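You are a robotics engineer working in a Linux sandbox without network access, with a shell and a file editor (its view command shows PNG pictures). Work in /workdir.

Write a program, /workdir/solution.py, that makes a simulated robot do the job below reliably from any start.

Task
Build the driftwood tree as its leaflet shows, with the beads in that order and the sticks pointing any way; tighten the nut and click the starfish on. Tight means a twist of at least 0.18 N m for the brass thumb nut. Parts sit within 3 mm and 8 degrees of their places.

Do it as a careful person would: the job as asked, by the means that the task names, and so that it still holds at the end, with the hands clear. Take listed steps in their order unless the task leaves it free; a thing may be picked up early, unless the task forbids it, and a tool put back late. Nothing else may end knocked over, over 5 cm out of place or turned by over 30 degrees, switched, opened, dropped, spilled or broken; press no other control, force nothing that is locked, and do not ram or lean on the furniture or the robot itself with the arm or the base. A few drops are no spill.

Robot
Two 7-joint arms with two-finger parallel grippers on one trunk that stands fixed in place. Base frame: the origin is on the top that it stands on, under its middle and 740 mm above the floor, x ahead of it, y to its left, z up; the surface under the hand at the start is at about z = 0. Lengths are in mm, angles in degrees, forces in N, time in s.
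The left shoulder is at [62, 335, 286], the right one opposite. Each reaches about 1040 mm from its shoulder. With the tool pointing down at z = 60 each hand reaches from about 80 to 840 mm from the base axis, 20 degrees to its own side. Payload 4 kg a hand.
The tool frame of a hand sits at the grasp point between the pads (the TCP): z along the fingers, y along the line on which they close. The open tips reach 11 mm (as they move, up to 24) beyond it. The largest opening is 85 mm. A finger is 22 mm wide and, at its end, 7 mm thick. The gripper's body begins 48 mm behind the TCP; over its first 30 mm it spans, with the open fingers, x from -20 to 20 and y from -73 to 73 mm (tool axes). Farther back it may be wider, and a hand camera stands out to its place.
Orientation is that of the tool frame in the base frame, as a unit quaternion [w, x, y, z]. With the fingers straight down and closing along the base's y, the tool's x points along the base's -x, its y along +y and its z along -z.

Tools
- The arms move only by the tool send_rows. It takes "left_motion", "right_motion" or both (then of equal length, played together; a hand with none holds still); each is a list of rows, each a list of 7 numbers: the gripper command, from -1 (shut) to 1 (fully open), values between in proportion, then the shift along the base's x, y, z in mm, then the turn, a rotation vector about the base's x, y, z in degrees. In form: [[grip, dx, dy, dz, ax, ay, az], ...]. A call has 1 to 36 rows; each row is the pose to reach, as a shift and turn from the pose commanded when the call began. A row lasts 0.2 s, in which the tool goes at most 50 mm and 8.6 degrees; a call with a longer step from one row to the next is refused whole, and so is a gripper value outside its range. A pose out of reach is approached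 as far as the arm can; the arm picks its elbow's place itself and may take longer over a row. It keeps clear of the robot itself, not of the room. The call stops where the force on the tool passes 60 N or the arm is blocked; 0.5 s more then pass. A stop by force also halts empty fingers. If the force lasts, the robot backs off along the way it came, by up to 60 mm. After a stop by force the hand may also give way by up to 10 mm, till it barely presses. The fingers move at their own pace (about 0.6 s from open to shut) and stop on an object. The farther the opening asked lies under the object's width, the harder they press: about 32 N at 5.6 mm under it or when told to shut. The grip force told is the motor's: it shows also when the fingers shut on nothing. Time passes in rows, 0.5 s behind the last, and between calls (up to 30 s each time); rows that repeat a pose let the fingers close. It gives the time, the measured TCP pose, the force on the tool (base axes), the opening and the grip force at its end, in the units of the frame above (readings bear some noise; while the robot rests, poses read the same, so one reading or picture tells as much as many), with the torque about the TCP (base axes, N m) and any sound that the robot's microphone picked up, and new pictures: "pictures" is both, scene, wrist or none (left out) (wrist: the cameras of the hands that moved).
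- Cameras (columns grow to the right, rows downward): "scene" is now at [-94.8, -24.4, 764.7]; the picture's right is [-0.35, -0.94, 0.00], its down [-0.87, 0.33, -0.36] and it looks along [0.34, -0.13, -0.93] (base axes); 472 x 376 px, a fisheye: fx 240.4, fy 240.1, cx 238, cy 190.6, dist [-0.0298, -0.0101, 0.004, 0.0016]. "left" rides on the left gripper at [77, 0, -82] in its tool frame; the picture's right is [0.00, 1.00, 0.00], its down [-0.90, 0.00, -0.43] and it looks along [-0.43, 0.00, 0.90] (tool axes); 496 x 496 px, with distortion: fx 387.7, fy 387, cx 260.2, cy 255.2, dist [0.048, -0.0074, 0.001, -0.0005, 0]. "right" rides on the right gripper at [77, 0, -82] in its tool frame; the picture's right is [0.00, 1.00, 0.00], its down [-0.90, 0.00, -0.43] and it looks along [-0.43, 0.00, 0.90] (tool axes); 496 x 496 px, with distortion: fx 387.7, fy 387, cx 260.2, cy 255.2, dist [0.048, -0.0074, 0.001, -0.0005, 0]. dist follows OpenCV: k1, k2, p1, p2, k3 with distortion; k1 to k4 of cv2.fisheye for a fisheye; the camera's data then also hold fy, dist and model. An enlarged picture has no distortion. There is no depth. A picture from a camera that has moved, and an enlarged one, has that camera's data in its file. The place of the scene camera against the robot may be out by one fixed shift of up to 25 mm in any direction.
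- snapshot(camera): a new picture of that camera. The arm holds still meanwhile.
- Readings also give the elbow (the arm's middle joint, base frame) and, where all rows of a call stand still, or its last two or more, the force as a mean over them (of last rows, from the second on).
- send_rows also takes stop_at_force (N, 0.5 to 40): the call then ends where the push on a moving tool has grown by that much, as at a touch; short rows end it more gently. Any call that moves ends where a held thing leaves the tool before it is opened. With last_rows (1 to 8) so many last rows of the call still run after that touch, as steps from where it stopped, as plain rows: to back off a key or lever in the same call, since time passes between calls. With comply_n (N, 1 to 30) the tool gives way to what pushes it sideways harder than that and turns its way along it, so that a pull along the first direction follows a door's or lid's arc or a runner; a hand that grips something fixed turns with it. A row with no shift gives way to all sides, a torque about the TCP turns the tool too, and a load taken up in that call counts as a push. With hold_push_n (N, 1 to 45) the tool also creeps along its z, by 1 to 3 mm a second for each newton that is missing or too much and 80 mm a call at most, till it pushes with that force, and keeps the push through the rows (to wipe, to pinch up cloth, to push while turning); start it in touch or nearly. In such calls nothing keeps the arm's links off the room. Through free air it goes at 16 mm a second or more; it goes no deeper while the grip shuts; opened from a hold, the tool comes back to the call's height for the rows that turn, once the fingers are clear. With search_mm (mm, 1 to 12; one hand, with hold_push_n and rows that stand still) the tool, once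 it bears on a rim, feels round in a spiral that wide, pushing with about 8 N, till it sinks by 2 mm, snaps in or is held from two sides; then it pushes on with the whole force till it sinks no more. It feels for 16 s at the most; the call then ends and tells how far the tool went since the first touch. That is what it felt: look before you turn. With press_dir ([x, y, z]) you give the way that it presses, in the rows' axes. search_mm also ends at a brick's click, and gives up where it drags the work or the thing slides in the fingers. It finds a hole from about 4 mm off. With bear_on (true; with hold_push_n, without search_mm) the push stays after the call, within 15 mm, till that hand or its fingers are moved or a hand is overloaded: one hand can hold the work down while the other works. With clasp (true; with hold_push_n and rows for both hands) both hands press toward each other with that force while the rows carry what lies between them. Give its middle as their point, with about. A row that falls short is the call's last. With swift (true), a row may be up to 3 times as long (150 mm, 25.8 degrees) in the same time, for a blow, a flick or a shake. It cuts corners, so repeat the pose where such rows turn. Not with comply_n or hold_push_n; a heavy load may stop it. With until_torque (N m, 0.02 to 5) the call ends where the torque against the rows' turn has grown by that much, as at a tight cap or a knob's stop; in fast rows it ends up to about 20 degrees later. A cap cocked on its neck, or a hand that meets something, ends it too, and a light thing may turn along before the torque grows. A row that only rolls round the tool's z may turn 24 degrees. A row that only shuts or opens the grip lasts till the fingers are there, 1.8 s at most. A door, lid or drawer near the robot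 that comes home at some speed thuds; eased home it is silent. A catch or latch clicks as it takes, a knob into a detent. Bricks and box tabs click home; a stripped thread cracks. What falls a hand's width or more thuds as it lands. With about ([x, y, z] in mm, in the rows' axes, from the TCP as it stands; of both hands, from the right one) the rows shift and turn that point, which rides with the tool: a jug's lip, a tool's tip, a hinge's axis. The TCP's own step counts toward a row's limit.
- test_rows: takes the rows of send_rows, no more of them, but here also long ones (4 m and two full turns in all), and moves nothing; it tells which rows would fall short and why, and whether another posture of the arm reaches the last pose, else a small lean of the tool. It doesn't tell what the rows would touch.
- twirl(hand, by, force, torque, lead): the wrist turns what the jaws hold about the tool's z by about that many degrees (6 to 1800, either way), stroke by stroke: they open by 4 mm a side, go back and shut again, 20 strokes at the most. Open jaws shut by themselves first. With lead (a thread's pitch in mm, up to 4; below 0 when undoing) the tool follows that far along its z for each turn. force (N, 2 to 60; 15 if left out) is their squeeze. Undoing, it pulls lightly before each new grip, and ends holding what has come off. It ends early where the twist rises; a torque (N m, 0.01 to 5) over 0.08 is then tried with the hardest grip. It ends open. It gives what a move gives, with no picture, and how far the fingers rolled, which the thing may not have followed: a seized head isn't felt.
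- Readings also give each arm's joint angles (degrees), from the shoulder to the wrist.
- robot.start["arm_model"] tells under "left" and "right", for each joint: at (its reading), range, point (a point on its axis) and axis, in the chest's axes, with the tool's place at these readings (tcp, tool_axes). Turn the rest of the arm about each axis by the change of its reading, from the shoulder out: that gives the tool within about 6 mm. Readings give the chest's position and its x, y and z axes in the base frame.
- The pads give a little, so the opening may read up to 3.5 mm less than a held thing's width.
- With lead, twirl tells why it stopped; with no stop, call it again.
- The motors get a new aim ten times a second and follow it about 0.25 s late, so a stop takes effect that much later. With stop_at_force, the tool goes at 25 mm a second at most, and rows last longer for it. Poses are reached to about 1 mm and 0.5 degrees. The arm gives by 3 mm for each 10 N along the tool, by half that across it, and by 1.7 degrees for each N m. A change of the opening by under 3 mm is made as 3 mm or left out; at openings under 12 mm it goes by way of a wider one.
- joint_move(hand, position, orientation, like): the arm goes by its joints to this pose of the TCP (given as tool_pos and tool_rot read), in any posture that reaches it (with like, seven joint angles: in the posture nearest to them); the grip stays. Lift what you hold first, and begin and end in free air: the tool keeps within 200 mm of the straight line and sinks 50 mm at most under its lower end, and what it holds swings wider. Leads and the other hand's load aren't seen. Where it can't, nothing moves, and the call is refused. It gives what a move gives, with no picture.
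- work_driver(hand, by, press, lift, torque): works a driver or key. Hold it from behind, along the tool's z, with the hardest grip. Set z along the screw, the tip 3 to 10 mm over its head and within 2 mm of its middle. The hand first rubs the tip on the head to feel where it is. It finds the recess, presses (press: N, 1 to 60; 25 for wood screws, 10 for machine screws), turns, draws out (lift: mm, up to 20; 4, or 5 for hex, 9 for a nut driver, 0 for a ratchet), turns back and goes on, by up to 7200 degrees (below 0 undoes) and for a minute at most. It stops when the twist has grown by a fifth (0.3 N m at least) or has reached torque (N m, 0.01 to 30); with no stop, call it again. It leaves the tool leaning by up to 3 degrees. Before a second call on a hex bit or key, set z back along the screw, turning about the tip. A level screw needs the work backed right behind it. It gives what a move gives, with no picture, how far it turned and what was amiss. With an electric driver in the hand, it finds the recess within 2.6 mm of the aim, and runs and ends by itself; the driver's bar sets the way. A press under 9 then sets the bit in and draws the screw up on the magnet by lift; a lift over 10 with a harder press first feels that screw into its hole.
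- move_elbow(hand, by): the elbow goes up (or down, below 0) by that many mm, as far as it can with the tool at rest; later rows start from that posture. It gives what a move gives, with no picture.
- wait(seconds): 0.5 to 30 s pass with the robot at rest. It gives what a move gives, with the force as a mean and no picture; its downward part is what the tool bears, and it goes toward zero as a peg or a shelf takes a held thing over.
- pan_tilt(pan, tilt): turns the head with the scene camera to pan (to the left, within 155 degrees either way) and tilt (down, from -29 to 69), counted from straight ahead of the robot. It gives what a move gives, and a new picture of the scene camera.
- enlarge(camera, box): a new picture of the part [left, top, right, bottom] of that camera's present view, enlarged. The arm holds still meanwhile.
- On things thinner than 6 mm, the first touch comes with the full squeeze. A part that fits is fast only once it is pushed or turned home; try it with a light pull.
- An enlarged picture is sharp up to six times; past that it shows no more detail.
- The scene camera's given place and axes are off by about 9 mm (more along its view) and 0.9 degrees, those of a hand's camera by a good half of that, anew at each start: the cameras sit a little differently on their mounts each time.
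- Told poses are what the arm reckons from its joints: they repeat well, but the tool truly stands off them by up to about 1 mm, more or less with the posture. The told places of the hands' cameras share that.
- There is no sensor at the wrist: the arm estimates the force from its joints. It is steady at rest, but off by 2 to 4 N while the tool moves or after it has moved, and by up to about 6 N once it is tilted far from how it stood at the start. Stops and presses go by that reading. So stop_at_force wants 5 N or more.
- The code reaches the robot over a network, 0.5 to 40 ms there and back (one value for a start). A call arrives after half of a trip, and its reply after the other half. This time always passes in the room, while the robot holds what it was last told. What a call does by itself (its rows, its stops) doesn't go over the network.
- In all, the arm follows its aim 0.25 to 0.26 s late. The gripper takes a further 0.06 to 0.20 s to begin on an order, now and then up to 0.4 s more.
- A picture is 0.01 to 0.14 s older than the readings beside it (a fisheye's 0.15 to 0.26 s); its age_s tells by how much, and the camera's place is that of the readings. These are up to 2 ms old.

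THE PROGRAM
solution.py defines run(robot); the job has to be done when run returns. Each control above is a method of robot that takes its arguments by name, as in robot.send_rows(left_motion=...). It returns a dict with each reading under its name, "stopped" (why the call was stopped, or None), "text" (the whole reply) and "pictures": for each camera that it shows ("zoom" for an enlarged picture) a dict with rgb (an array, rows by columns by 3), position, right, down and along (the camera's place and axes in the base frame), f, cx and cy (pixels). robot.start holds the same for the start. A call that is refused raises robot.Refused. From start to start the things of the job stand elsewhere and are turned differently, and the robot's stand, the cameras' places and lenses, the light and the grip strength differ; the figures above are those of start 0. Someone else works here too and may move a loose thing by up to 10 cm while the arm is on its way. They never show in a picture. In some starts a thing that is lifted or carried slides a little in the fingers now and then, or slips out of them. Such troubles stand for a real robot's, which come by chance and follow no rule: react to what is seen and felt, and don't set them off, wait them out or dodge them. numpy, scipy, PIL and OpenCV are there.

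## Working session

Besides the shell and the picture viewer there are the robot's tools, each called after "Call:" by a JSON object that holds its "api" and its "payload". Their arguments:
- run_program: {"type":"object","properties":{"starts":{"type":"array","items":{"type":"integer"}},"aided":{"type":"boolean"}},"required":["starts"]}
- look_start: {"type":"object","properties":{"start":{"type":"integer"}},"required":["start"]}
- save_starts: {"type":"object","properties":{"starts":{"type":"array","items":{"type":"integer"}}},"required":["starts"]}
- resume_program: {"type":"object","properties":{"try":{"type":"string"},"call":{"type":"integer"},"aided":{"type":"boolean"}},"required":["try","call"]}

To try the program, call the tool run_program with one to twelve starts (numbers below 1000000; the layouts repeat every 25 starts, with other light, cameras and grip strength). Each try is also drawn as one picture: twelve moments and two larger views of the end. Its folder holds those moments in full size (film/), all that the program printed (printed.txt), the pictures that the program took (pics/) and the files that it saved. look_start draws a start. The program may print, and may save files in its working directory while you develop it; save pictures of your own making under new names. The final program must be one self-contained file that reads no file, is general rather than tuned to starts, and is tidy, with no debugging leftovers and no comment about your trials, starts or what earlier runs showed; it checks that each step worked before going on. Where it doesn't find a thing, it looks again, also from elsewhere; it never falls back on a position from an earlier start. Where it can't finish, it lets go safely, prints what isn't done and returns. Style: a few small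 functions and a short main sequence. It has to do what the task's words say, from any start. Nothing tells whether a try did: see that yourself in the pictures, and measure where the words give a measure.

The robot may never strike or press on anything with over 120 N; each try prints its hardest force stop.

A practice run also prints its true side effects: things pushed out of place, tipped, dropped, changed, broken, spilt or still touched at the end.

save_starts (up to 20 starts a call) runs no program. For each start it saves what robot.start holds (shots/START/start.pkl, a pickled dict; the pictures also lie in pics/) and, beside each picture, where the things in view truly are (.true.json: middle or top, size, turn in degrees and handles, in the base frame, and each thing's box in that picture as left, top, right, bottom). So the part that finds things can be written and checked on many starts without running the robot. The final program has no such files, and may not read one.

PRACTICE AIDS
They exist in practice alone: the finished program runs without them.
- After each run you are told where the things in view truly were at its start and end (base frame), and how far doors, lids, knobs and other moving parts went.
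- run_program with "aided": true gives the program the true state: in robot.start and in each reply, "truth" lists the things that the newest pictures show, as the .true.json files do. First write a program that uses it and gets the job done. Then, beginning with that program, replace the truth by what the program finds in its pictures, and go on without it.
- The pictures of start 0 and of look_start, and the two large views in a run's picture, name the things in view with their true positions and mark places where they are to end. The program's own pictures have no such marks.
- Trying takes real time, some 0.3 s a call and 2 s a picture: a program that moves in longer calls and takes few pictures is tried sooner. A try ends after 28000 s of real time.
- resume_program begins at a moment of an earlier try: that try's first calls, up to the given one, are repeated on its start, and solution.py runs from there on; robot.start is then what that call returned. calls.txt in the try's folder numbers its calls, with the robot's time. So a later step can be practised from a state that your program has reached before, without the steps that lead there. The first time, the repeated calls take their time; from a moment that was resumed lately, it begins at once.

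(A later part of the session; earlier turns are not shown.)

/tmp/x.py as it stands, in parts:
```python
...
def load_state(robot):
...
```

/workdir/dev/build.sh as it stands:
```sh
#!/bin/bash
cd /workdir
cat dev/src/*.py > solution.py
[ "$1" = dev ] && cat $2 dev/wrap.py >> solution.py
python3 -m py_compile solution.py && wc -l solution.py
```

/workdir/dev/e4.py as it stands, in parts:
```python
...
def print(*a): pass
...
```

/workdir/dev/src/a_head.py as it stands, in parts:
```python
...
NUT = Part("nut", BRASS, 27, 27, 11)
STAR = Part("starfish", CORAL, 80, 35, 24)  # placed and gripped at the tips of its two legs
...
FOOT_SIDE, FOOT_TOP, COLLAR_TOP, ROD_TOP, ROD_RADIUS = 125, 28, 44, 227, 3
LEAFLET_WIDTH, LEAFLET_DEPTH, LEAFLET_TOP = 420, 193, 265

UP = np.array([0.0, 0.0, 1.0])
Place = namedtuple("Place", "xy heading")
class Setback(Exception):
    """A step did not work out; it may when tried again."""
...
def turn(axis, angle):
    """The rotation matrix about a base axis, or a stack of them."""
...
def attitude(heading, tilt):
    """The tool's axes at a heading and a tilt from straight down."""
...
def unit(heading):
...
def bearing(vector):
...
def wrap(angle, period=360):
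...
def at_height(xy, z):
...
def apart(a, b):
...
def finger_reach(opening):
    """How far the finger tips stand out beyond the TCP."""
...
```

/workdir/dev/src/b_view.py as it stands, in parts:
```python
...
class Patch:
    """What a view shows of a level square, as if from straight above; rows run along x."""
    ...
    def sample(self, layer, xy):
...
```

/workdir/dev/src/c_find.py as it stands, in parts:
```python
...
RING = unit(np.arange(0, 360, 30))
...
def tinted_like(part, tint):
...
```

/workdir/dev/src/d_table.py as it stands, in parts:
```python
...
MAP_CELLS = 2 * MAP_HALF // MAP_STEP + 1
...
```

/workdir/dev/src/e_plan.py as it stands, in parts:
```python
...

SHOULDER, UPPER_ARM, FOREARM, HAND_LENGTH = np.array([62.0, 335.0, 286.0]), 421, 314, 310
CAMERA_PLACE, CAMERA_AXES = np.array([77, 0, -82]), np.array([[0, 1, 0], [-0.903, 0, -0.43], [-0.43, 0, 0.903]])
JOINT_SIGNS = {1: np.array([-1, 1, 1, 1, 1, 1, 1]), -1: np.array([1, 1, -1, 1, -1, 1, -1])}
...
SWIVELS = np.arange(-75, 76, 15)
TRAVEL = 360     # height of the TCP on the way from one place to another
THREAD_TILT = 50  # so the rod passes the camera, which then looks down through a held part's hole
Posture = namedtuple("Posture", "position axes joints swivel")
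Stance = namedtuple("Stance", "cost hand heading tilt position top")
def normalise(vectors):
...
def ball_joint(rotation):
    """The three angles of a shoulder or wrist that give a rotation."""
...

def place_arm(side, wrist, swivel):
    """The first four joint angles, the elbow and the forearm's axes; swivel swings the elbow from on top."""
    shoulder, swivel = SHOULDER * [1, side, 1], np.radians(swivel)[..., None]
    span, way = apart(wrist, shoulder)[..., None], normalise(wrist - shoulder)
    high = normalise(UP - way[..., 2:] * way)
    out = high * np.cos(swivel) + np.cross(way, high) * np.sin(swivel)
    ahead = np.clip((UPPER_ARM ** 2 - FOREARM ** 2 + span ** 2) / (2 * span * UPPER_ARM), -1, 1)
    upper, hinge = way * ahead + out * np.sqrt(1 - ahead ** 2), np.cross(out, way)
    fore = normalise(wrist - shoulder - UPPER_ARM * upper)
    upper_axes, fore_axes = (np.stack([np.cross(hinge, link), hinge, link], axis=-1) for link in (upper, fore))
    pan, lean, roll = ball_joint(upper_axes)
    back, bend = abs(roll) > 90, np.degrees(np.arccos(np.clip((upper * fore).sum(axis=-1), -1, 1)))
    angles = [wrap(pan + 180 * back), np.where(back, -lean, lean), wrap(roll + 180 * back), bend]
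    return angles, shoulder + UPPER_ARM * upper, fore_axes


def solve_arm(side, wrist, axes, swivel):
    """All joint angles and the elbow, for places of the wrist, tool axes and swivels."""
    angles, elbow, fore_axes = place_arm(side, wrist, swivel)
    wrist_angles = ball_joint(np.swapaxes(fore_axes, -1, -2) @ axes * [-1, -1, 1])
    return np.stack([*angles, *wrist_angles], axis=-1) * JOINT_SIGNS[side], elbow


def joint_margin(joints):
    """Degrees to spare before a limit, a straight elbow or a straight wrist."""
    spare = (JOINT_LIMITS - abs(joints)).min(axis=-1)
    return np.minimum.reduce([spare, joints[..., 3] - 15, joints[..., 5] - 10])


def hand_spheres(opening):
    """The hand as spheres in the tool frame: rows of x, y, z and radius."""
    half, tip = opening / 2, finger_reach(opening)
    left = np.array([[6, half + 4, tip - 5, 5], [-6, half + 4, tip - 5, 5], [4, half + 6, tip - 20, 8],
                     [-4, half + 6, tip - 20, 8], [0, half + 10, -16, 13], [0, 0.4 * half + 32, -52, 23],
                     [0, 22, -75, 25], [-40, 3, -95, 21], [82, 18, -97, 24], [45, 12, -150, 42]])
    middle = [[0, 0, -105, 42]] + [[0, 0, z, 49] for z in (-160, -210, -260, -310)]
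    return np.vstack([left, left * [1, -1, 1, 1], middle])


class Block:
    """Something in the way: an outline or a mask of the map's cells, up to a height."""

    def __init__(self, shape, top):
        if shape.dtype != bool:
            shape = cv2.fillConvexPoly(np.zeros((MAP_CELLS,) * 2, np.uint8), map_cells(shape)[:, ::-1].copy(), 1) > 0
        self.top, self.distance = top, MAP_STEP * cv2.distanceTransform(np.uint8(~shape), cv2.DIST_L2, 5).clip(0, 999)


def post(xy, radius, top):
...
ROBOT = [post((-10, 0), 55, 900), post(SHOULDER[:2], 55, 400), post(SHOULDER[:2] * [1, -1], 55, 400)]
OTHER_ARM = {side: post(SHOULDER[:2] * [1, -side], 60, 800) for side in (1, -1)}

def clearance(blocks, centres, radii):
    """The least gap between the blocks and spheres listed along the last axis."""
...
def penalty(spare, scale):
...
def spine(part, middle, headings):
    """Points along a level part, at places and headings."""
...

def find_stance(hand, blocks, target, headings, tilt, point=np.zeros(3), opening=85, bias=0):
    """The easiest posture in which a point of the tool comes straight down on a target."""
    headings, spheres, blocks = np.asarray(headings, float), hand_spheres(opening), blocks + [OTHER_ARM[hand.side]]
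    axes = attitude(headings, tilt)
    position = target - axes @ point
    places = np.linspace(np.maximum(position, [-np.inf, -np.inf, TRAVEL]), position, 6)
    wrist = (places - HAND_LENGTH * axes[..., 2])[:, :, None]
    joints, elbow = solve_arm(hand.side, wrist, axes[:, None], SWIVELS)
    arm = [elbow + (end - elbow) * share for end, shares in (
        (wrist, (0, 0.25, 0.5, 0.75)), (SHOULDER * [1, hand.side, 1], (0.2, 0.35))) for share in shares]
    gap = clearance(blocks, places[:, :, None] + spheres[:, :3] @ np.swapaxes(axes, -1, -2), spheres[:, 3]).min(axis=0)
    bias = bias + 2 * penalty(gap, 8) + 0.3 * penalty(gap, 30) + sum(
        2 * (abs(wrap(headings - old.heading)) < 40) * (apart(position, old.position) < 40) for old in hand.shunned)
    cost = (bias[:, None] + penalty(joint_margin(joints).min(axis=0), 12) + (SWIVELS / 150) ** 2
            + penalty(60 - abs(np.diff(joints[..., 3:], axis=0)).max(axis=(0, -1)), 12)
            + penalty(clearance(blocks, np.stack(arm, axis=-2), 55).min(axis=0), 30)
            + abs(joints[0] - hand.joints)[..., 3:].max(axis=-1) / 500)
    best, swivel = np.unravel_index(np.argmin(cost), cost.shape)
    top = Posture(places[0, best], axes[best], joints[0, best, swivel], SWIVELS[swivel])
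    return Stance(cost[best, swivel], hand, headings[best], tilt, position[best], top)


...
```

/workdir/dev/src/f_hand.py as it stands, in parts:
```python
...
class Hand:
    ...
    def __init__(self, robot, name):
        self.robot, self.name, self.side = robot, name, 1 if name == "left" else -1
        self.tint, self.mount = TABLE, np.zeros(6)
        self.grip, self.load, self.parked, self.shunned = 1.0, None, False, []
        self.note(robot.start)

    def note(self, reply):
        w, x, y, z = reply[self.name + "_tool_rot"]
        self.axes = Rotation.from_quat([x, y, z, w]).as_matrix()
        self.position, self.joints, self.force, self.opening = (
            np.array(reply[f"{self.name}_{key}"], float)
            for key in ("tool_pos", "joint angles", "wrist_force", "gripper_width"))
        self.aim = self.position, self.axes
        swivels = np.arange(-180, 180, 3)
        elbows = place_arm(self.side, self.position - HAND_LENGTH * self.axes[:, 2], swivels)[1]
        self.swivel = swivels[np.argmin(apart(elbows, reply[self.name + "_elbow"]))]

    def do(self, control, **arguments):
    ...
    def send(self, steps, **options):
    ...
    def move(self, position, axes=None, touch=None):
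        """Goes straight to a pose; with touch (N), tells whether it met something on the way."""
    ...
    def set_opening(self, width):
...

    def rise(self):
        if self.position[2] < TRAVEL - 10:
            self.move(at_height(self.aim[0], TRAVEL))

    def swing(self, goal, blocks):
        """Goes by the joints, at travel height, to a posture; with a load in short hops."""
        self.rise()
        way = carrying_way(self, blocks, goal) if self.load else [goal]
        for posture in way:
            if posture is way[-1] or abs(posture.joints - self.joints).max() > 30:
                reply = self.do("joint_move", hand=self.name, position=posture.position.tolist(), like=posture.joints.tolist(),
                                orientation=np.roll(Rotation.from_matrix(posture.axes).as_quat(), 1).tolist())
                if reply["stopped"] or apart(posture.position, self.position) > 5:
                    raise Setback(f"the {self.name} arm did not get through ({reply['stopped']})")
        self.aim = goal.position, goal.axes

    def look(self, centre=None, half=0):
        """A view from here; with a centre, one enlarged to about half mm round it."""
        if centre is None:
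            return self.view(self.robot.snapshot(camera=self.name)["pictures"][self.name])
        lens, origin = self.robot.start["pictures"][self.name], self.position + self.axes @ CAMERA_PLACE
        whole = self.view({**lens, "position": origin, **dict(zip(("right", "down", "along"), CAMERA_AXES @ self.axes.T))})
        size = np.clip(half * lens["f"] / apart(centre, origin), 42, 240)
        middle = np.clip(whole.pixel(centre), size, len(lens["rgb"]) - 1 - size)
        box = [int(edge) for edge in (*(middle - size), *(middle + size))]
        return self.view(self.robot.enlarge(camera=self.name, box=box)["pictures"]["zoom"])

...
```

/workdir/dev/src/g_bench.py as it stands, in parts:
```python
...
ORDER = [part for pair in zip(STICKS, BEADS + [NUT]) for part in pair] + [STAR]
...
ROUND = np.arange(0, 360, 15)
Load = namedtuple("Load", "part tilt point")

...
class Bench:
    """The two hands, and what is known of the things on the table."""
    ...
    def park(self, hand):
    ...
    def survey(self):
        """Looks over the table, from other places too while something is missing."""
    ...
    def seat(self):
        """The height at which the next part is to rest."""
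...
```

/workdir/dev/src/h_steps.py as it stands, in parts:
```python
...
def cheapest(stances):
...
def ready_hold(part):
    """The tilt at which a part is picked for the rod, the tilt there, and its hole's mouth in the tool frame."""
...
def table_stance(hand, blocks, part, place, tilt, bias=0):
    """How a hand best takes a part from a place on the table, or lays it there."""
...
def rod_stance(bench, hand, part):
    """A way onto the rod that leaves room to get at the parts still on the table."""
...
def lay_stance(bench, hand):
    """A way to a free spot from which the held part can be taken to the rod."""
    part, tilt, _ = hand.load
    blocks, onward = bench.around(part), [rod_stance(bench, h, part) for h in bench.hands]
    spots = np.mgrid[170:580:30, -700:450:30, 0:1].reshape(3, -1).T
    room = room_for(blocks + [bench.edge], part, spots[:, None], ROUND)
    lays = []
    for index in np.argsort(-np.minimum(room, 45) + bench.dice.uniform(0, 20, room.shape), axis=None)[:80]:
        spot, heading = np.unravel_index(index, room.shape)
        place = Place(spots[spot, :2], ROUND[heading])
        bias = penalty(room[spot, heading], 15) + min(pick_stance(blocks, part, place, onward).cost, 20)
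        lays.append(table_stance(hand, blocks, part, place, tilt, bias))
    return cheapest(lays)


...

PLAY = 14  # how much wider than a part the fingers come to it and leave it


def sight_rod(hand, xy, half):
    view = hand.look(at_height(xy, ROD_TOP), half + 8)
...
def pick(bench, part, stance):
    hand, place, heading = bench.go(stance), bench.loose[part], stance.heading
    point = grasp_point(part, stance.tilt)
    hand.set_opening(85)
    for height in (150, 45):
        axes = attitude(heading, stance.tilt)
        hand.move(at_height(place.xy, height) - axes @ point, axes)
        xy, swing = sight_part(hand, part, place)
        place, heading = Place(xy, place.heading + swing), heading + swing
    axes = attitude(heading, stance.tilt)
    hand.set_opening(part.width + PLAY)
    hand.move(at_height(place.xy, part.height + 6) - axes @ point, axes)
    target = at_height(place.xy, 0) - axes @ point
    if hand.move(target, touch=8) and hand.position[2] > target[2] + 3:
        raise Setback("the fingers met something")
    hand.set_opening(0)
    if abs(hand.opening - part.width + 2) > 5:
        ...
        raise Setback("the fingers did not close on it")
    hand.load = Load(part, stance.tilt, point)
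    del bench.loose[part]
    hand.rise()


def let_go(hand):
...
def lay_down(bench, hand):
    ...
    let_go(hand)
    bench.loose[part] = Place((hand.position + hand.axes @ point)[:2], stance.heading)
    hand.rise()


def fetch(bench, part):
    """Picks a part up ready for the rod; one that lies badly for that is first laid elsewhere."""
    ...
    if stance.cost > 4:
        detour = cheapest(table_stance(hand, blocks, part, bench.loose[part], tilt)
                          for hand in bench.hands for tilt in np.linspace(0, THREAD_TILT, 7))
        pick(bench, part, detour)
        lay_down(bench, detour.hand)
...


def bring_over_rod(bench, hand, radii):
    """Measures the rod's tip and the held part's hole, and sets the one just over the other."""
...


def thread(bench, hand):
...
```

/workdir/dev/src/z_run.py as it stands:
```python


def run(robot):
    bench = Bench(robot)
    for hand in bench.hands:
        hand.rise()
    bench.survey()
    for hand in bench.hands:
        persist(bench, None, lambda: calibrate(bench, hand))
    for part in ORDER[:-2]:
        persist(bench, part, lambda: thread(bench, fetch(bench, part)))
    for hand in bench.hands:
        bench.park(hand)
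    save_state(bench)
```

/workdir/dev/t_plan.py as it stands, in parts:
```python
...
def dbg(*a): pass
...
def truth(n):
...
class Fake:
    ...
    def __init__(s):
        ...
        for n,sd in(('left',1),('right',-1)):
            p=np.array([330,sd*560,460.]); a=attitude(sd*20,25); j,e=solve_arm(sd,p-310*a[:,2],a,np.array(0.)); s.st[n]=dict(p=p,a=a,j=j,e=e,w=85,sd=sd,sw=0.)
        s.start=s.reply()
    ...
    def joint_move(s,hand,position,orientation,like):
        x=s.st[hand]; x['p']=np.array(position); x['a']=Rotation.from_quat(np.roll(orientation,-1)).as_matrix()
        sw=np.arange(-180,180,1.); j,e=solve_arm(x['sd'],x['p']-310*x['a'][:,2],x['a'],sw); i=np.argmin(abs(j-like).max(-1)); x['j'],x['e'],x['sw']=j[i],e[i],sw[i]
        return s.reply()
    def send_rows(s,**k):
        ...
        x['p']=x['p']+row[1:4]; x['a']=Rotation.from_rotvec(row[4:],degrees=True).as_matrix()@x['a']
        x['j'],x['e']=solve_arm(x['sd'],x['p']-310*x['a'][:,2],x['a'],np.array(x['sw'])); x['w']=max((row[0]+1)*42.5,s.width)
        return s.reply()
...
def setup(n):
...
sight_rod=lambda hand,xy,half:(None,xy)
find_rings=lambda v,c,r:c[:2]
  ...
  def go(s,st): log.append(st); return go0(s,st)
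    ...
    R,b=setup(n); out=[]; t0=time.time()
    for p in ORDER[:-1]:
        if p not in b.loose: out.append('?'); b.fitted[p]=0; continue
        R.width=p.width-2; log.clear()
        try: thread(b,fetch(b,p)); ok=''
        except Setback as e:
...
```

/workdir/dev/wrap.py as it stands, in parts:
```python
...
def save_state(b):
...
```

```bash
cd /workdir; grep -E -B3 -A1 "REFUSED" runs/026_start0/dev.txt | cut -c1-170; grep -E "stance" runs/026_start0/dev.txt | sed -n '11,12p'; tail -3 runs/026_start0/calls.txt
```

```text
34 r move<rise<pick<fetch t 970.2 [221.3  69.3 360.3] w 33.3 F [-1.7 -0.6 -2.5] q [-169  -40   60  118   75   90  -97] 
   stance right cost 0.9 head 0.0 tilt 41.7 [431.5 170.   25.7] [ 59  33 -24  68  55  78 -90]
   SETBACK joint_move was refused: it found no way there; nothing moved
35 swing<go<_go<lay_down<fetch REFUSED
Traceback (most recent call last):
483 966.1 s send_rows
484 967.3 s send_rows
485 970.2 s send_rows
```

```bash
cd /workdir; python3 - <<'E'
def sub(f,a,b,n=1):
    s=open(f).read(); assert s.count(a)>=1,(f,a); open(f,'w').write(s.replace(a,b,n))
f='dev/src/e_plan.py'
s=open(f).read()
a=s.index('def place_arm'); b=s.index('def joint_margin')
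s=s[:a]+'''def solve_arm(side, wrist, axes, swivel):
    """Joint angles for places of the wrist, tool axes and swivels of the elbow from on top."""
    shoulder, swivel = SHOULDER * [1, side, 1], np.radians(swivel)[..., None]
    span, way = apart(wrist, shoulder)[..., None], normalise(wrist - shoulder)
    high = normalise(UP - way[..., 2:] * way)
    out = high * np.cos(swivel) + np.cross(way, high) * np.sin(swivel)
    ahead = np.clip((UPPER_ARM ** 2 - FOREARM ** 2 + span ** 2) / (2 * span * UPPER_ARM), -1, 1)
    upper, hinge = way * ahead + out * np.sqrt(1 - ahead ** 2), np.cross(out, way)
    fore = normalise(wrist - shoulder - UPPER_ARM * upper)
    upper_axes, fore_axes = (np.stack([np.cross(hinge, link), hinge, link], axis=-1) for link in (upper, fore))
    pan, lean, roll = ball_joint(upper_axes)
    back, bend = abs(pan) + abs(roll) > 180, np.degrees(np.arccos(np.clip((upper * fore).sum(axis=-1), -1, 1)))
    joints = [wrap(pan + 180 * back), np.where(back, -lean, lean), wrap(roll + 180 * back), bend,
              *ball_joint(np.swapaxes(fore_axes, -1, -2) @ axes * [-1, -1, 1])]
    return np.stack(joints, axis=-1) * JOINT_SIGNS[side]


def follow_arm(side, joints):
    """For joint angles: the TCP, the tool's axes and points along the arm."""
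    links = [turn(axis, angle) for axis, angle in zip("zyzyzyz", np.moveaxis(joints * JOINT_SIGNS[side], -1, 0))]
    upper = links[0] @ links[1] @ links[2]
    fore = upper @ links[3]
    axes = fore @ links[4] @ links[5] @ links[6] * [-1, -1, 1]
    shoulder = SHOULDER * [1, side, 1]
    elbow = shoulder + UPPER_ARM * upper[..., 2]
    wrist = elbow + FOREARM * fore[..., 2]
    arm = [elbow + (end - elbow) * share for end, shares in ((wrist, (0, 0.25, 0.5, 0.75)), (shoulder, (0.2, 0.35)))
           for share in shares]
    return wrist + HAND_LENGTH * axes[..., 2], axes, np.stack(arm, axis=-2)


'''+s[b:]
a=s.index('def find_stance')
s=s[:a]+'''def hand_gap(blocks, spheres, places, axes):
    return clearance(blocks, places[..., None, :] + spheres[:, :3] @ np.swapaxes(axes, -1, -2), spheres[:, 3])


def find_stance(hand, blocks, target, headings, tilt, point=np.zeros(3), opening=85, bias=0):
    """The easiest posture in which a point of the tool comes straight down on a target."""
    headings, blocks = np.asarray(headings, float), blocks + [OTHER_ARM[hand.side]]
    axes = attitude(headings, tilt)
    position = target - axes @ point
    places = np.linspace(np.maximum(position, [-np.inf, -np.inf, TRAVEL]), position, 6)
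    joints = solve_arm(hand.side, (places - HAND_LENGTH * axes[..., 2])[:, :, None], axes[:, None], SWIVELS)
    gap = hand_gap(blocks, hand_spheres(opening), places, axes).min(axis=0)
    bias = bias + 2 * penalty(gap, 8) + 0.3 * penalty(gap, 30) + sum(
        2 * (abs(wrap(headings - old.heading)) < 40) * (apart(position, old.position) < 40) for old in hand.shunned)
    cost = (bias[:, None] + penalty(joint_margin(joints).min(axis=0), 12) + (SWIVELS / 150) ** 2
            + penalty(60 - abs(np.diff(joints[..., 3:], axis=0)).max(axis=(0, -1)), 12)
            + penalty(clearance(blocks, follow_arm(hand.side, joints)[2], ARM_RADIUS).min(axis=0), 30)
            + abs(joints[0] - hand.joints)[..., 3:].max(axis=-1) / 500)
    best, swivel = np.unravel_index(np.argmin(cost), cost.shape)
    top = Posture(places[0, best], axes[best], joints[0, best, swivel])
    return Stance(cost[best, swivel], hand, headings[best], tilt, position[best], top)


def carrying_way(hand, blocks, goal):
    """Postures that take a load to a goal: all joints turn evenly, some in a bow that keeps it clear."""
    part, tilt, point = hand.load
    load = point + spine(part, np.zeros(3), 0) @ attitude(0, tilt)
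    spheres = np.vstack([hand_spheres(part.width), np.c_[load, np.full(len(load), part.width)]])
    bows = np.mgrid[-30:31:30, -30:31:15, 0:1, -30:16:15, 0:1, -30:31:30, 0:1].reshape(7, -1).T
    share = np.linspace(0, 1, 13)[1:-1, None]
    joints = hand.joints + share * (goal.joints - hand.joints) + np.sin(np.pi * share) * bows[:, None]
    places, axes, arm = follow_arm(hand.side, joints)
    blocks = blocks + [OTHER_ARM[hand.side], TABLE_TOP]
    gap = np.minimum(hand_gap(blocks, spheres, places, axes), clearance(blocks, arm, ARM_RADIUS))
    cost = (penalty(gap, 25) + penalty(joint_margin(joints), 4)).sum(axis=1) + apart(bows, 0) / 100
    best = np.argmin(cost)
    if cost[best] == np.inf:
        raise Setback("there is no free way to carry it")
    return [Posture(*posture) for posture in zip(places[best], axes[best], joints[best])]
'''
s=s.replace('"position axes joints swivel"','"position axes joints"')
s=s.replace('''SHOULDER, UPPER_ARM, FOREARM, HAND_LENGTH = np.array([62.0, 335.0, 286.0]), 421, 314, 310''','''SHOULDER, UPPER_ARM, FOREARM, HAND_LENGTH, ARM_RADIUS = np.array([62.0, 335.0, 286.0]), 421, 314, 310, 55''')
s=s.replace('''OTHER_ARM =''','''TABLE_TOP = Block(np.ones((MAP_CELLS,) * 2, bool), 30)
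OTHER_ARM =''')
open(f,'w').write(s)
f='dev/src/f_hand.py'
s=open(f).read()
a=s.index('        swivels = np.arange'); b=s.index('\n    def do')
s=s[:a]+s[b:]
a=s.index('    def swing'); b=s.index('    def look')
s=s[:a]+'''    def hop(self, posture):
        position, axes, joints = posture
        reply = self.do("joint_move", hand=self.name, position=position.tolist(), like=joints.tolist(),
                        orientation=np.roll(Rotation.from_matrix(axes).as_quat(), 1).tolist())
        if reply["stopped"] or apart(position, self.position) > 5:
            raise Setback(f"the {self.name} arm did not get through ({reply['stopped']})")
        self.aim = position, axes

    def swing(self, goal, blocks):
        """Goes by the joints, at travel height, to a posture; with a load in short hops."""
        self.rise()
        for posture in carrying_way(self, blocks, goal) if self.load else []:
            if abs(posture.joints - self.joints).max() > 25:
                self.hop(posture)
        self.hop(goal)

'''+s[b:]
open(f,'w').write(s)
f='dev/t_plan.py'
sub(f,"j,e=solve_arm(sd,p-310*a[:,2],a,np.array(0.))","j=e=solve_arm(sd,p-310*a[:,2],a,np.array(0.))")
sub(f,"j,e=solve_arm(x['sd']","j=e=solve_arm(x['sd']")
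sub(f,"x['j'],x['e']=solve_arm","x['j']=solve_arm")
sub(f,"i=np.argmin(abs(j-like).max(-1)); x['j'],x['e'],x['sw']=j[i],e[i],sw[i]","i=np.argmin(abs(j-like)[:,3:].max(-1)); x['j'],x['sw']=np.array(like),sw[i]")
sub(f,"for p in ORDER[:-1]:","for p in ORDER:")
sub(f,"try: thread(b,fetch(b,p)); ok=''","try: h=fetch(b,p); st=rod_stance(b,h,p); b.go(st); h.load=None; b.fitted[p]=st.heading; ok=''")
E
cd dev; (python3 t_plan.py $(seq 0 12) > /tmp/a.txt 2>&1 &  python3 t_plan.py $(seq 13 24) > /tmp/b.txt 2>&1; wait); cat /tmp/a.txt /tmp/b.txt | grep -E '\*|rror|:inf|:[0-9][0-9]' ; cat /tmp/a.txt /tmp/b.txt | tr ' ' '\n' | grep -c /; tail -1 /tmp/a.txt; cd ..; dev/x.sh dev/x_star4.py 023_start0
```

```text
5 l r r0:1/r0:3/r50:2/r50:2 l50:2/l50:1**there is no ** r r r r r l r33:1/r33:1/l50:1/l50:1 l l0:1/l0:1/r50:1/r-47:0 5s 204
6 l l r l50:1/l50:1**there is no ** r0:1/r0:2/r50:1/r50:1 l r r r l r r l0:1/l0:1/l50:1/l-47:0 4s 190
14 r r r r l l r0:0/r0:1/r50:1/r50:1 r l l r l l0:inf**no arm finds** 3s 172
22 l41:1/l41:5/l50:5/l50:5 r l16:0/l16:4/r50:4/r50:3 r r16:1/r16:2/l50:2/l50:2 r l0:1/l0:2/l50:1/l50:1 r r33:0/r33:1/r50:1/r50:0 r l r l0:inf**no arm finds** 6s 235
76
12 l33:0/l33:4/r50:4/r50:3 r r8:0/r8:3/r50:3/r50:3 r l8:0/l8:3/r50:3/r50:3 r r8:0/r8:3/r50:3/r50:2 r r r l r r8:1/r8:1/l50:1/l-47:1 6s 257
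1028 solution.py
```

Call:
{"api": "resume_program", "payload": {"try": "025_start0", "call": 449, "aided": true}}

```text
start 0: the program ran to its end; ended at 1003 s after 75 calls; force stops 0; side effects: dw star is still touched; picture: runs/027_start0/film.png
truly, at the start (base frame, mm): stone foot middle [306.0, -57.0, 114.0], turned -87.0 degrees; longest driftwood stick middle [452.0, 123.0, 8.0], turned -81.0 degrees; green sea glass bead middle [451.0, -472.0, 6.0], turned -167.0 degrees; long driftwood stick middle [175.0, -268.0, 8.0], turned 85.0 degrees; longish driftwood stick middle [190.0, 49.0, 8.0], turned -97.0 degrees; white sea glass bead middle [436.0, -225.0, 6.0], turned 9.0 degrees; shortish driftwood stick middle [352.0, -302.0, 8.0], turned 152.0 degrees; short driftwood stick middle [350.0, 241.0, 8.0], turned -74.0 degrees; shortest driftwood stick middle [152.0, 192.0, 8.0], turned 46.0 degrees; brass thumb nut middle [465.0, -66.0, 6.0], turned 88.0 degrees; starfish topper middle [521.0, -385.0, 8.0], turned -97.0 degrees; driftwood tree leaflet middle [637.0, -60.0, 133.0], turned -89.0 degrees
truly, at the end (base frame, mm): stone foot middle [306.0, -57.0, 114.0], turned -87.0 degrees; longest driftwood stick middle [306.0, -56.0, 52.0], turned -120.0 degrees; long driftwood stick middle [306.0, -56.0, 80.0], turned -75.0 degrees; longish driftwood stick middle [306.0, -55.0, 108.0], turned 60.0 degrees; white sea glass bead middle [306.0, -56.0, 122.0], turned -22.0 degrees; shortish driftwood stick middle [305.0, -56.0, 136.0], turned 60.0 degrees; brown sea glass bead middle [306.0, -57.0, 150.0], turned -156.0 degrees; short driftwood stick middle [306.0, -58.0, 164.0], turned -59.0 degrees; teal sea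 glass bead middle [306.0, -56.0, 178.0], turned -49.0 degrees; shortest driftwood stick middle [307.0, -55.0, 192.0], turned 60.0 degrees; brass thumb nut middle [306.0, -57.0, 205.0], turned 74.0 degrees; starfish topper middle [306.0, -57.0, 247.0], turned 51.0 degrees; driftwood tree leaflet middle [637.0, -60.0, 133.0], turned -89.0 degrees; keeper cottage middle [270.0, 535.0, 19.0], turned -90.0 degrees
{Part(name='starfish', tint=(0.7, -0.59), length=80, width=35, height=24): Place(xy=array([225.57470356,  74.38922405]), heading=np.float64(45.55134378230634))} Place(xy=array([306.41242899, -55.45204404]), heading=6)
33.3
0.3284970731792838 315.0
[([305.0, -55.0, 363.0], 51.0, 0)]
[307.40702728 -57.15467227]
[([306.0, -57.0, 261.0], 51.0, 0)]
1000.5 ["right joints allow a turn about the tool's z of: [130.0, -330.0]", "stopped in row 7 (right hand): the force on the tool changed by as much as was asked; the commanded pose now lies on the row's line, as far along as the tool got"] [-1.6, 1.4, 2.0] ["right joints allow a turn about the tool's z of"]
[307.2 -56.9 217.4] [([306.0, -57.0, 248.0], 51.0, 0)]
1001.8 ["right joints allow a turn about the tool's z of: [130.0, -330.0]", "stopped in row 3 (right hand): the force on the tool changed by as much as was asked; the commanded pose now lies on the row's line, as far along as the tool got"] [-1.4, 1.4, 0.0] ["right joints allow a turn about the tool's z of"]
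[307.2 -56.9 217.4] [([306.0, -57.0, 248.0], 51.0, 0)]
1003.2 ["right joints allow a turn about the tool's z of: [130.0, -330.0]", 'heard: snap', "stopped in row 4 (right hand): the force on the tool changed by as much as was asked; the commanded pose now lies on the row's line, as far along as the tool got"] [-0.5, 0.8, 0.7] ["right joints allow a turn about the tool's z of", 'heard']
[307.5 -56.9 216.4] [([306.0, -57.0, 247.0], 51.0, 0)]
```

```bash
cd /workdir/dev; python3 lm.py 027 '^$' : 380 4;  grep -E "stance" ../runs/027_start0/dev.txt | tail -4| cut -c1-130
```

```text
7
   stance right cost 2.6 head 45.6 tilt 41.7 [219.7  68.4  25.7] [  14   40 -119  116   75   92  -97]
   stance right cost 0.9 head 0.0 tilt 41.7 [431.5 170.   25.7] [ 59  33 -24  68  55  78 -90]
   stance right cost 0.6 head 0.0 tilt 50 [429.3 169.5  24.4] [ 61  33 -25  75  65  78 -99]
   stance right cost 0.3 head 315.0 tilt -47 [317.6 -66.6 237.8] [-25  29 -60  92 -22  83 -75]
```

View /workdir/dev/m.png

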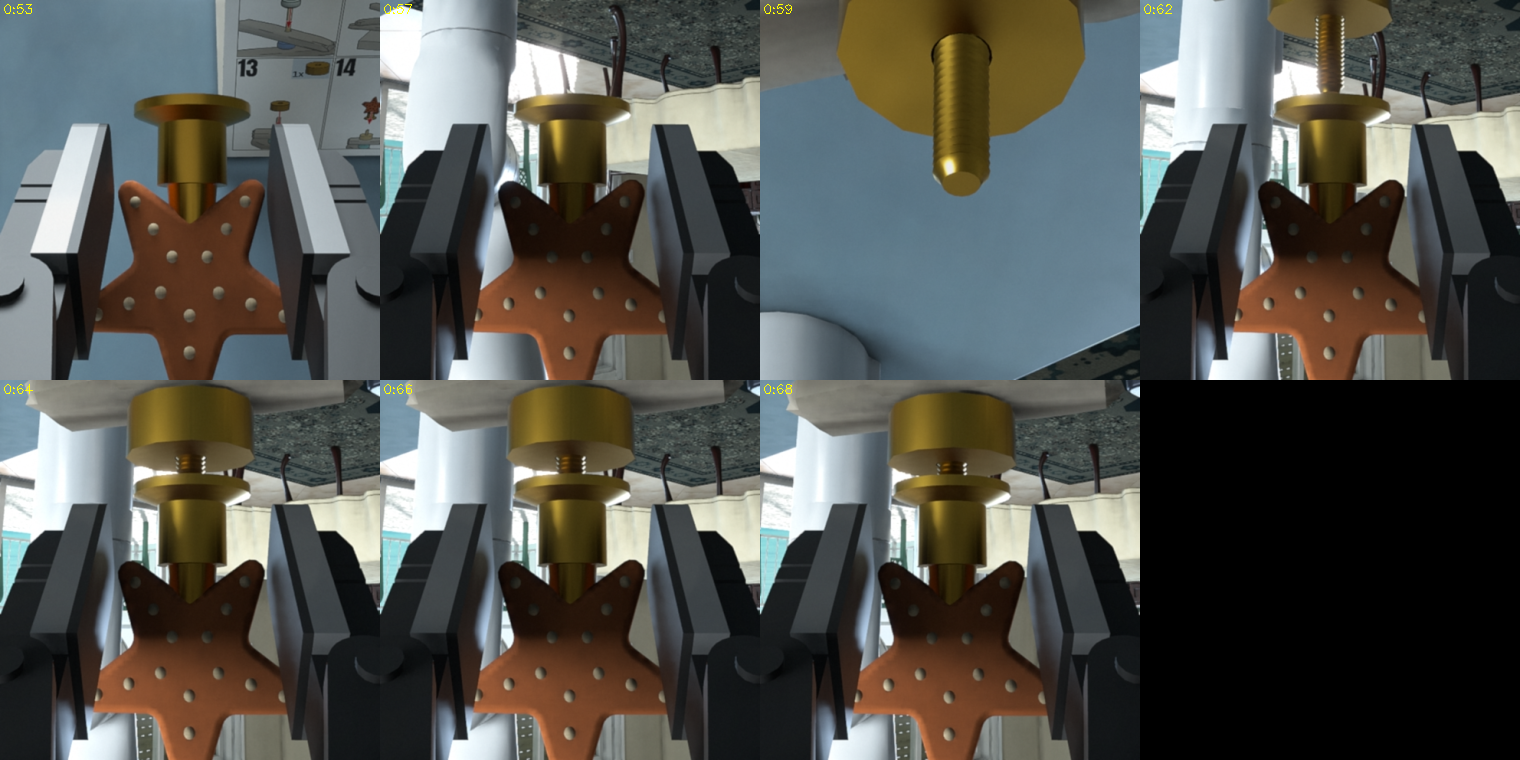

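```bash
cd /workdir; tail -12 runs/027_start0/calls.txt
```

```text
513 998.5 s send_rows
514 998.5 s enlarge
515 998.6 s snapshot
516 1000.5 s send_rows
517 1000.5 s snapshot
518 1000.6 s enlarge
519 1001.8 s send_rows
520 1001.8 s snapshot
521 1001.8 s enlarge
522 1003.2 s send_rows
523 1003.2 s snapshot
524 1003.2 s enlarge
```

```bash
cd /workdir
cat > dev/x_star5.py <<'E'
def say(r): print(r['time'],r.get('heard'),(r['stopped'] or '')[:60],r[H+'_wrist_force'],r[H+'_tool_pos'])
def tr(robot): return [(x['centre'],x['yaw'],x['tilt']) for x in robot.snapshot(camera=H)['truth'] if 'starf' in x['name'] or 'foot' in x['name']]
def run(robot):
    global H
    bench=load_state(robot); hand=bench.hands[1]; hand.grip=-1.; H='right'
    for f,d in ((6,1),(28,-2),(38,-2),(6,1),(10,1),(15,1),(25,1)):
        r=hand.send(np.outer(np.arange(1,9),[0,0,d,0,0,0]),stop_at_force=f); print(f*d,end=' '); say(r); print(tr(robot))
E
dev/x.sh dev/x_star5.py 027_start0
```

```text
1019 solution.py
```

Call:
{"api": "resume_program", "payload": {"try": "027_start0", "call": 524, "aided": true}}

```text
start 0: the program ran to its end; ended at 1018 s after 16 calls; force stops 0; side effects: dw star is still touched; picture: runs/028_start0/film.png
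truly, at the start (base frame, mm): stone foot middle [306.0, -57.0, 114.0], turned -87.0 degrees; longest driftwood stick middle [452.0, 123.0, 8.0], turned -81.0 degrees; green sea glass bead middle [451.0, -472.0, 6.0], turned -167.0 degrees; long driftwood stick middle [175.0, -268.0, 8.0], turned 85.0 degrees; longish driftwood stick middle [190.0, 49.0, 8.0], turned -97.0 degrees; white sea glass bead middle [436.0, -225.0, 6.0], turned 9.0 degrees; shortish driftwood stick middle [352.0, -302.0, 8.0], turned 152.0 degrees; short driftwood stick middle [350.0, 241.0, 8.0], turned -74.0 degrees; shortest driftwood stick middle [152.0, 192.0, 8.0], turned 46.0 degrees; brass thumb nut middle [465.0, -66.0, 6.0], turned 88.0 degrees; starfish topper middle [521.0, -385.0, 8.0], turned -97.0 degrees; driftwood tree leaflet middle [637.0, -60.0, 133.0], turned -89.0 degrees
truly, at the end (base frame, mm): stone foot middle [306.0, -57.0, 127.0], turned -88.0 degrees; longest driftwood stick middle [305.0, -56.0, 66.0], turned -121.0 degrees; long driftwood stick middle [306.0, -57.0, 94.0], turned -76.0 degrees; blue sea glass bead middle [306.0, -58.0, 108.0], turned 108.0 degrees; longish driftwood stick middle [307.0, -56.0, 122.0], turned 59.0 degrees; white sea glass bead middle [306.0, -57.0, 136.0], turned -23.0 degrees; shortish driftwood stick middle [305.0, -57.0, 150.0], turned 59.0 degrees; brown sea glass bead middle [306.0, -57.0, 164.0], turned -157.0 degrees; short driftwood stick middle [306.0, -59.0, 178.0], turned -61.0 degrees; teal sea glass bead middle [306.0, -57.0, 192.0], turned -50.0 degrees; shortest driftwood stick middle [307.0, -56.0, 205.0], turned 59.0 degrees; brass thumb nut middle [307.0, -57.0, 219.0], turned 73.0 degrees; starfish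 topper middle [307.0, -57.0, 260.0], turned 50.0 degrees; driftwood tree leaflet middle [637.0, -60.0, 133.0], turned -89.0 degrees; keeper cottage middle [270.0, 535.0, 19.0], turned -90.0 degrees
6 1004.6 None stopped in row 4 (right hand): the force on the tool changed [0.1, -0.6, -0.8] [318.9, -68.0, 242.6]
[([306.0, -57.0, 114.0], -87.0, 0), ([306.0, -57.0, 247.0], 51.0, 0)]
-56 1007.1 None stopped in row 8 (right hand): the force on the tool changed [0.5, -0.9, -6.3] [318.4, -68.6, 235.3]
[([306.0, -57.0, 114.0], -87.0, 0), ([306.0, -57.0, 247.0], 50.0, 0)]
-76 1009.2 None  [-2.6, -5.8, 18.8] [318.2, -68.1, 228.4]
[([306.0, -57.0, 114.0], -88.0, 0), ([306.0, -57.0, 247.0], 50.0, 0)]
6 1011.3 None  [-3.1, -1.6, -0.4] [318.2, -68.1, 228.6]
[([306.0, -57.0, 114.0], -88.0, 0), ([306.0, -57.0, 247.0], 50.0, 0)]
10 1012.9 None stopped in row 5 (right hand): the force on the tool changed [-1.7, -4.7, -1.5] [317.9, -69.2, 229.0]
[([306.0, -58.0, 114.0], -88.0, 0), ([306.0, -58.0, 247.0], 50.0, 0)]
15 1015.6 None stopped in row 8 (right hand): the force on the tool changed [-0.7, -0.4, -12.9] [317.6, -68.0, 231.0]
[([306.0, -58.0, 116.0], -88.0, 0), ([305.0, -57.0, 249.0], 50.0, 0)]
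25 1017.9 None  [-0.7, -0.6, -13.7] [318.6, -68.3, 242.6]
[([306.0, -57.0, 127.0], -88.0, 0), ([307.0, -57.0, 260.0], 50.0, 0)]
```

```bash
cd /workdir
python3 - <<'E'
def sub(f,a,b,n=1):
    s=open(f).read(); assert s.count(a)>=1,(f,a); open(f,'w').write(s.replace(a,b,n))
sub('dev/src/a_head.py','''LEAFLET_WIDTH,''','''THREAD_START, STAR_SEAT = 206, 216  # where the nut's underside meets the thread, and the starfish's ends
LEAFLET_WIDTH,''')
f='dev/src/h_steps.py'
s=open(f).read()
a=s.index('def bring_over_rod')
s=s[:a]+'''def find_hole(hand):
    """The mouth of the held part's hole in the tool frame, from a look between the fingers."""
    part, _, point = hand.load
    top = hand.position + hand.axes @ point + (part.height - 0.5) * UP
    hole = find_rings(hand.look(top, 18), top, NUT_RINGS if part is NUT else HOLE_RINGS)
    if hole is None:
        raise Setback("its hole is not in sight between the fingers")
    dbg("   hole off", (hole - top[:2]) @ unit(bearing(hand.axes[:, 1]) - 90), (hole - top[:2]) @ hand.axes[:2, 1])
    return point + at_height(hole - top[:2], 0) @ hand.axes


def locate_rod(bench, stance, height, back, aside):
    """Takes a hand to a height beside the rod, and measures where the rod's tip is."""
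    shift = -back * unit(stance.heading) - aside * unit(stance.heading + 90)
    bench.go(stance).move(stance.position + at_height(shift, height - bench.seat()))
    bench.foot = Place(sight_rod(stance.hand, bench.foot.xy, 14)[1], bench.foot.heading)


def start_on_rod(bench, hand, mouth):
    """Feeds a held part's hole over the rod's tip; gives the TCP's place for the mouth at height 0."""
    bottom = at_height(bench.foot.xy, 0) - hand.aim[1] @ mouth
    for height in (20, 5):
        hand.move(bottom + (ROD_TOP + height) * UP)
    hand.move(bottom + (ROD_TOP - 7) * UP, touch=9)
    if hand.position[2] - bottom[2] > ROD_TOP - 4:
        hand.send(np.zeros((1, 6)), hold_push_n=8, search_mm=4, press_dir=[0, 0, -1])
        bottom = at_height(hand.position, bottom[2])
    if hand.position[2] - bottom[2] > ROD_TOP - 4:
        raise Setback("its hole missed the rod")
    return bottom


def thread(bench, part):
    """Takes a stick, a bead or the nut down the rod as far as it slides."""
    hand = fetch(bench, part)
    stance = rod_stance(bench, hand, part)
    locate_rod(bench, stance, ROD_TOP + 15, 36, 26)
    bottom = start_on_rod(bench, hand, find_hole(hand))
    rest = THREAD_START if part is NUT else bench.seat()
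    if hand.position[2] - bottom[2] > rest + 2:
        hand.move(bottom + (rest + 0.5) * UP, touch=12)
    let_go(hand)
    hand.move(hand.aim[0] + at_height(-12 * unit(stance.heading), 25))
    hand.rise()
    if not tops_the_tree(bench, hand, part):
        raise Setback("it is not seen on the tree")
    bench.fitted[part] = stance.heading


def tops_the_tree(bench, hand, part):
    """Whether a hand above the tree sees the part as the next on the rod."""
    top = at_height(bench.foot.xy, bench.seat() + part.height - 1)
    patch = Patch(hand.look(top, 40), top, 12, 0.5)
    tint = np.nanmedian(patch.sample(patch.tint, top[:2] + 8 * RING), axis=0)
    dbg("   top tint", part.name, str(np.round(tint - part.tint, 3)))
    return tinted_like(part, tint)


def tighten(bench):
    """Runs the nut down its thread and tightens it."""
    top = at_height(bench.foot.xy, bench.seat() + 3)
    grip = top + (finger_reach(NUT.width) - NUT.height + 1) * UP
    stance = cheapest(find_stance(hand, bench.scenery, grip, ROUND, 0) for hand in bench.hands)
    hand = bench.go(stance)
    hand.set_opening(NUT.width + PLAY)
    hand.move(grip + at_height(-50 * unit(stance.heading), 60))
    xy = find_rings(hand.look(top, 28), top, NUT_RINGS[1:])
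    if xy is None:
        raise Setback("the nut is not in sight on the rod")
    dbg("   nut off", xy - bench.foot.xy)
    bench.foot = Place(xy, bench.foot.heading)
    hand.move(at_height(xy, grip[2] + 30))
    for _ in range(8):
        if hand.move(at_height(xy, grip[2] + 2), stance.top.axes, touch=9):
            raise Setback("the fingers met something")
        if "torque asked for" in hand.twirl(720, TWIST):
            break
    else:
        raise Setback("the nut does not come tight")
    hand.twirl(60, TWIST + 0.05)
    hand.rise()


def click_on(bench):
    """Stands the starfish on the rod, pushes it home and tries it with a light pull."""
    hand = fetch(bench, STAR)
    locate_rod(bench, rod_stance(bench, hand, STAR), ROD_TOP + 45, 30, 0)
    bottom = start_on_rod(bench, hand, ready_hold(STAR)[2])
    for force in (20, 28):
        hand.move(bottom + (STAR_SEAT - 8) * UP, touch=force)
        if hand.move(hand.position + 7 * UP, touch=6) and "snap" in hand.heard:
            break
    else:
        raise Setback("it did not click")
    bench.fitted[STAR], hand.load = 0, None
    hand.set_opening(70)
    hand.move(hand.aim[0] - 50 * hand.axes[:, 2])
    hand.rise()


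def recover(bench, part):
    """Gets the hands clear and empty, and finds everything anew."""
    bench.stance.hand.shunned.append(bench.stance)
    for hand in bench.hands:
        hand.rise()
        if not hand.load:
            hand.set_opening(85)
    bench.survey()
    for hand in bench.hands:
        if hand.load:
            lay_down(bench, hand)
    if part and part not in bench.loose:
        stance = cheapest(rod_stance(bench, hand, part) for hand in bench.hands)
        if tops_the_tree(bench, bench.go(stance), part):
            bench.fitted[part] = stance.heading


def persist(bench, part, step, *arguments):
    """Does a step, and after a setback looks round and tries again."""
    for attempt in range(6):
        try:
            if attempt:
                recover(bench, part)
            return None if part in bench.fitted else step(bench, *arguments)
        except Setback as setback:
            trouble = setback
    raise trouble
'''
s=s.replace('''PLAY = 14  # how much wider than a part the fingers come to it and leave it
''','''PLAY = 14     # how much wider than a part the fingers come to it and leave it
TWIST = 0.25  # N m; well over what counts as tight, and short of where the fingers slip
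HOLE_RINGS, NUT_RINGS = (3.6, 4.6), (3.1, 13.3)
''')
open(f,'w').write(s)
f='dev/src/f_hand.py'
sub(f,'''        self.aim = self.position, self.axes
''','''        self.aim = self.position, self.axes
        self.heard += str(reply.get("heard", ""))
''')
sub(f,'''        self.note(robot.start)''','''        self.heard = ""
        self.note(robot.start)''')
sub(f,'''    def rise(self):''','''    def twirl(self, angle, torque):
        """Turns the nut between the fingers; tells why that ended early, if it did."""
        reason = self.do("twirl", hand=self.name, by=angle, lead=0.5, torque=torque)["stopped"] or ""
        self.grip = float(self.opening / 42.5 - 1)
        if "nothing" in reason:
            raise Setback("the fingers did not close on the nut")
        return reason

    def rise(self):''')
open('dev/src/z_run.py','w').write('''

def withdraw(bench, hand):
    """Leaves a hand empty and out of the way."""
    try:
        hand.rise()
        if hand.load:
            lay_down(bench, hand)
        bench.park(hand)
    except Setback as setback:
        print(f"The {hand.name} hand could not be parked: {setback}.")


def run(robot):
    bench = Bench(robot)
    try:
        bench.survey()
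        for hand in bench.hands:
            persist(bench, None, calibrate, hand)
        for part in ORDER[:-1]:
            persist(bench, part, thread, part)
        persist(bench, None, tighten)
        persist(bench, STAR, click_on)
    except Setback as setback:
        print(f"Stopped: {setback}. Not on the tree:", ", ".join(part.name for part in ORDER if part not in bench.fitted))
    for hand in bench.hands:
        withdraw(bench, hand)
    save_state(bench)
''')
E
cd dev; cat > t_x.py <<'E'
import sys; sys.argv=sys.argv[:1]; __name__='x'
exec(open('t_plan.py').read())
cw=carrying_way
def carrying_way(hand,blocks,goal):
    try: return cw(hand,blocks,goal)
    except Setback:
        print('  carry',hand.joints.round(),hand.position.round(),'->',goal.joints.round(),goal.position.round())
        q=np.linspace(hand.joints,goal.joints,7); print(follow_arm(hand.side,q)[0].round().tolist()); raise
for n in (5,6,14,22):
    R,b=setup(n)
    for p in ORDER:
        if p not in b.loose: b.fitted[p]=0; continue
        R.width=p.width-2
        try: h=fetch(b,p); st=rod_stance(b,h,p); b.go(st); h.load=None; b.fitted[p]=st.heading
        except Setback as e:
            print(n,p.name,e,b.loose.get(p),b.foot); b.fitted[p]=0; b.loose.pop(p,None)
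            for h in b.hands: h.load=None
    print([(k,x['centre'],x['yaw']) for k,x in truth(n).items() if 'leaflet' in k])
E
python3 t_x.py; grep twirl ../runs/017_start0/dev.txt | cut -c1-200
```

```text
  carry [-35. -58. -86.  78. -11.  87. -75.] [136. -91. 360.] -> [  0.  24. -33.  92. -40.  72. 103.] [349. -43. 360.]
[[136.0, -91.0, 360.0], [143.0, -77.0, 423.0], [169.0, -60.0, 466.0], [211.0, -44.0, 485.0], [262.0, -36.0, 475.0], [311.0, -36.0, 433.0], [349.0, -43.0, 360.0]]
5 blue bead there is no free way to carry it None Place(xy=array([343., -53.]), heading=85.0)
[('driftwood tree leaflet', [630.0, -5.0, 133.0], -93.0)]
  carry [-30. -50. -99.  78.  -2.  74. -75.] [  96. -158.  360.] -> [  6.  37. -47.  76. -24.  77.  94.] [ 333. -105.  360.]
[[96.0, -158.0, 360.0], [104.0, -139.0, 442.0], [138.0, -115.0, 497.0], [191.0, -96.0, 518.0], [250.0, -88.0, 501.0], [302.0, -93.0, 447.0], [333.0, -105.0, 360.0]]
6 blue bead there is no free way to carry it None Place(xy=array([ 325., -113.]), heading=-94.0)
[('driftwood tree leaflet', [641.0, -59.0, 133.0], -91.0)]
14 starfish no arm finds a free way there Place(xy=array([111.05707953, -18.30733614]), heading=185.0) Place(xy=array([296.,   4.]), heading=105.0)
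[('driftwood tree leaflet', [580.0, -13.0, 133.0], -93.0)]
22 starfish no arm finds a free way there Place(xy=array([ 373.96346075, -106.95365289]), heading=4.0) Place(xy=array([276.,  12.]), heading=-91.0)
[('driftwood tree leaflet', [572.0, 26.0, 133.0], -90.0)]
```

```bash
cd /workdir; python3 - <<'E'
def sub(f,a,b,n=1):
    s=open(f).read(); assert s.count(a)>=1,(f,a); open(f,'w').write(s.replace(a,b,n))
f='dev/src/e_plan.py'
sub(f,'part, tilt, point = hand.load\n    load =','part, tilt, point, _ = hand.load\n    load =')
sub(f,'clearance(blocks, arm, ARM_RADIUS))\n    cost = (penalty(gap, 25)','clearance(blocks, arm, ARM_RADIUS - 15))\n    cost = (penalty(gap, 25)')
sub('dev/src/g_bench.py','"part tilt point")','"part tilt point skew")  # skew: the hand\'s heading less the part\'s')
f='dev/src/h_steps.py'
sub(f,'part, tilt, _ = hand.load','part, tilt, _, skew = hand.load')
sub(f,'lays.append(table_stance(hand, blocks, part, place, tilt, bias))','lays.append(table_stance(hand, blocks, part, Place(place.xy, place.heading + skew), tilt, bias))')
sub(f,'Load(part, stance.tilt, point)','Load(part, stance.tilt, point, heading - place.heading)')
sub(f,'part, tilt, point = hand.load\n    stance = lay','part, _, point, skew = hand.load\n    stance = lay')
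sub(f,'[:2], stance.heading)\n','[:2], stance.heading - skew)\n')
sub(f,'part, _, point = hand.load','part, _, point, _ = hand.load')
sub(f,'''        detour = cheapest(table_stance(hand, blocks, part, bench.loose[part], tilt)
                          for hand in bench.hands for tilt in np.linspace(0, THREAD_TILT, 7))
''','''        xy, heading = bench.loose[part]
        detour = cheapest(table_stance(hand, blocks, part, Place(xy, heading + skew), tilt)
                          for hand in bench.hands for skew in (0, 180) for tilt in np.linspace(0, THREAD_TILT, 7))
''')
E
cd dev; (python3 t_plan.py $(seq 0 12) > /tmp/a.txt 2>&1 &  python3 t_plan.py $(seq 13 24) > /tmp/b.txt 2>&1; wait); cat /tmp/a.txt /tmp/b.txt | grep -E '\*|rror|:inf|:[0-9][0-9]' ; cd ..; dev/build.sh dev
```

```text
5 l r r0:1/r0:3/r50:2/r50:2 l50:2/l50:1**there is no ** r r r r r l r33:1/r33:1/l50:1/l50:1 l l8:0/l8:1/r50:1/r-47:0 5s 204
6 l l r l50:1/l50:1**there is no ** r0:1/r0:2/r50:1/r50:1 l r r r l r r l0:1/l0:1/l50:1/l-47:0 4s 190
14 r r r r l l r0:0/r0:1/r50:1/r50:1 r l l r l l0:inf**no arm finds** 3s 172
1082 solution.py
```

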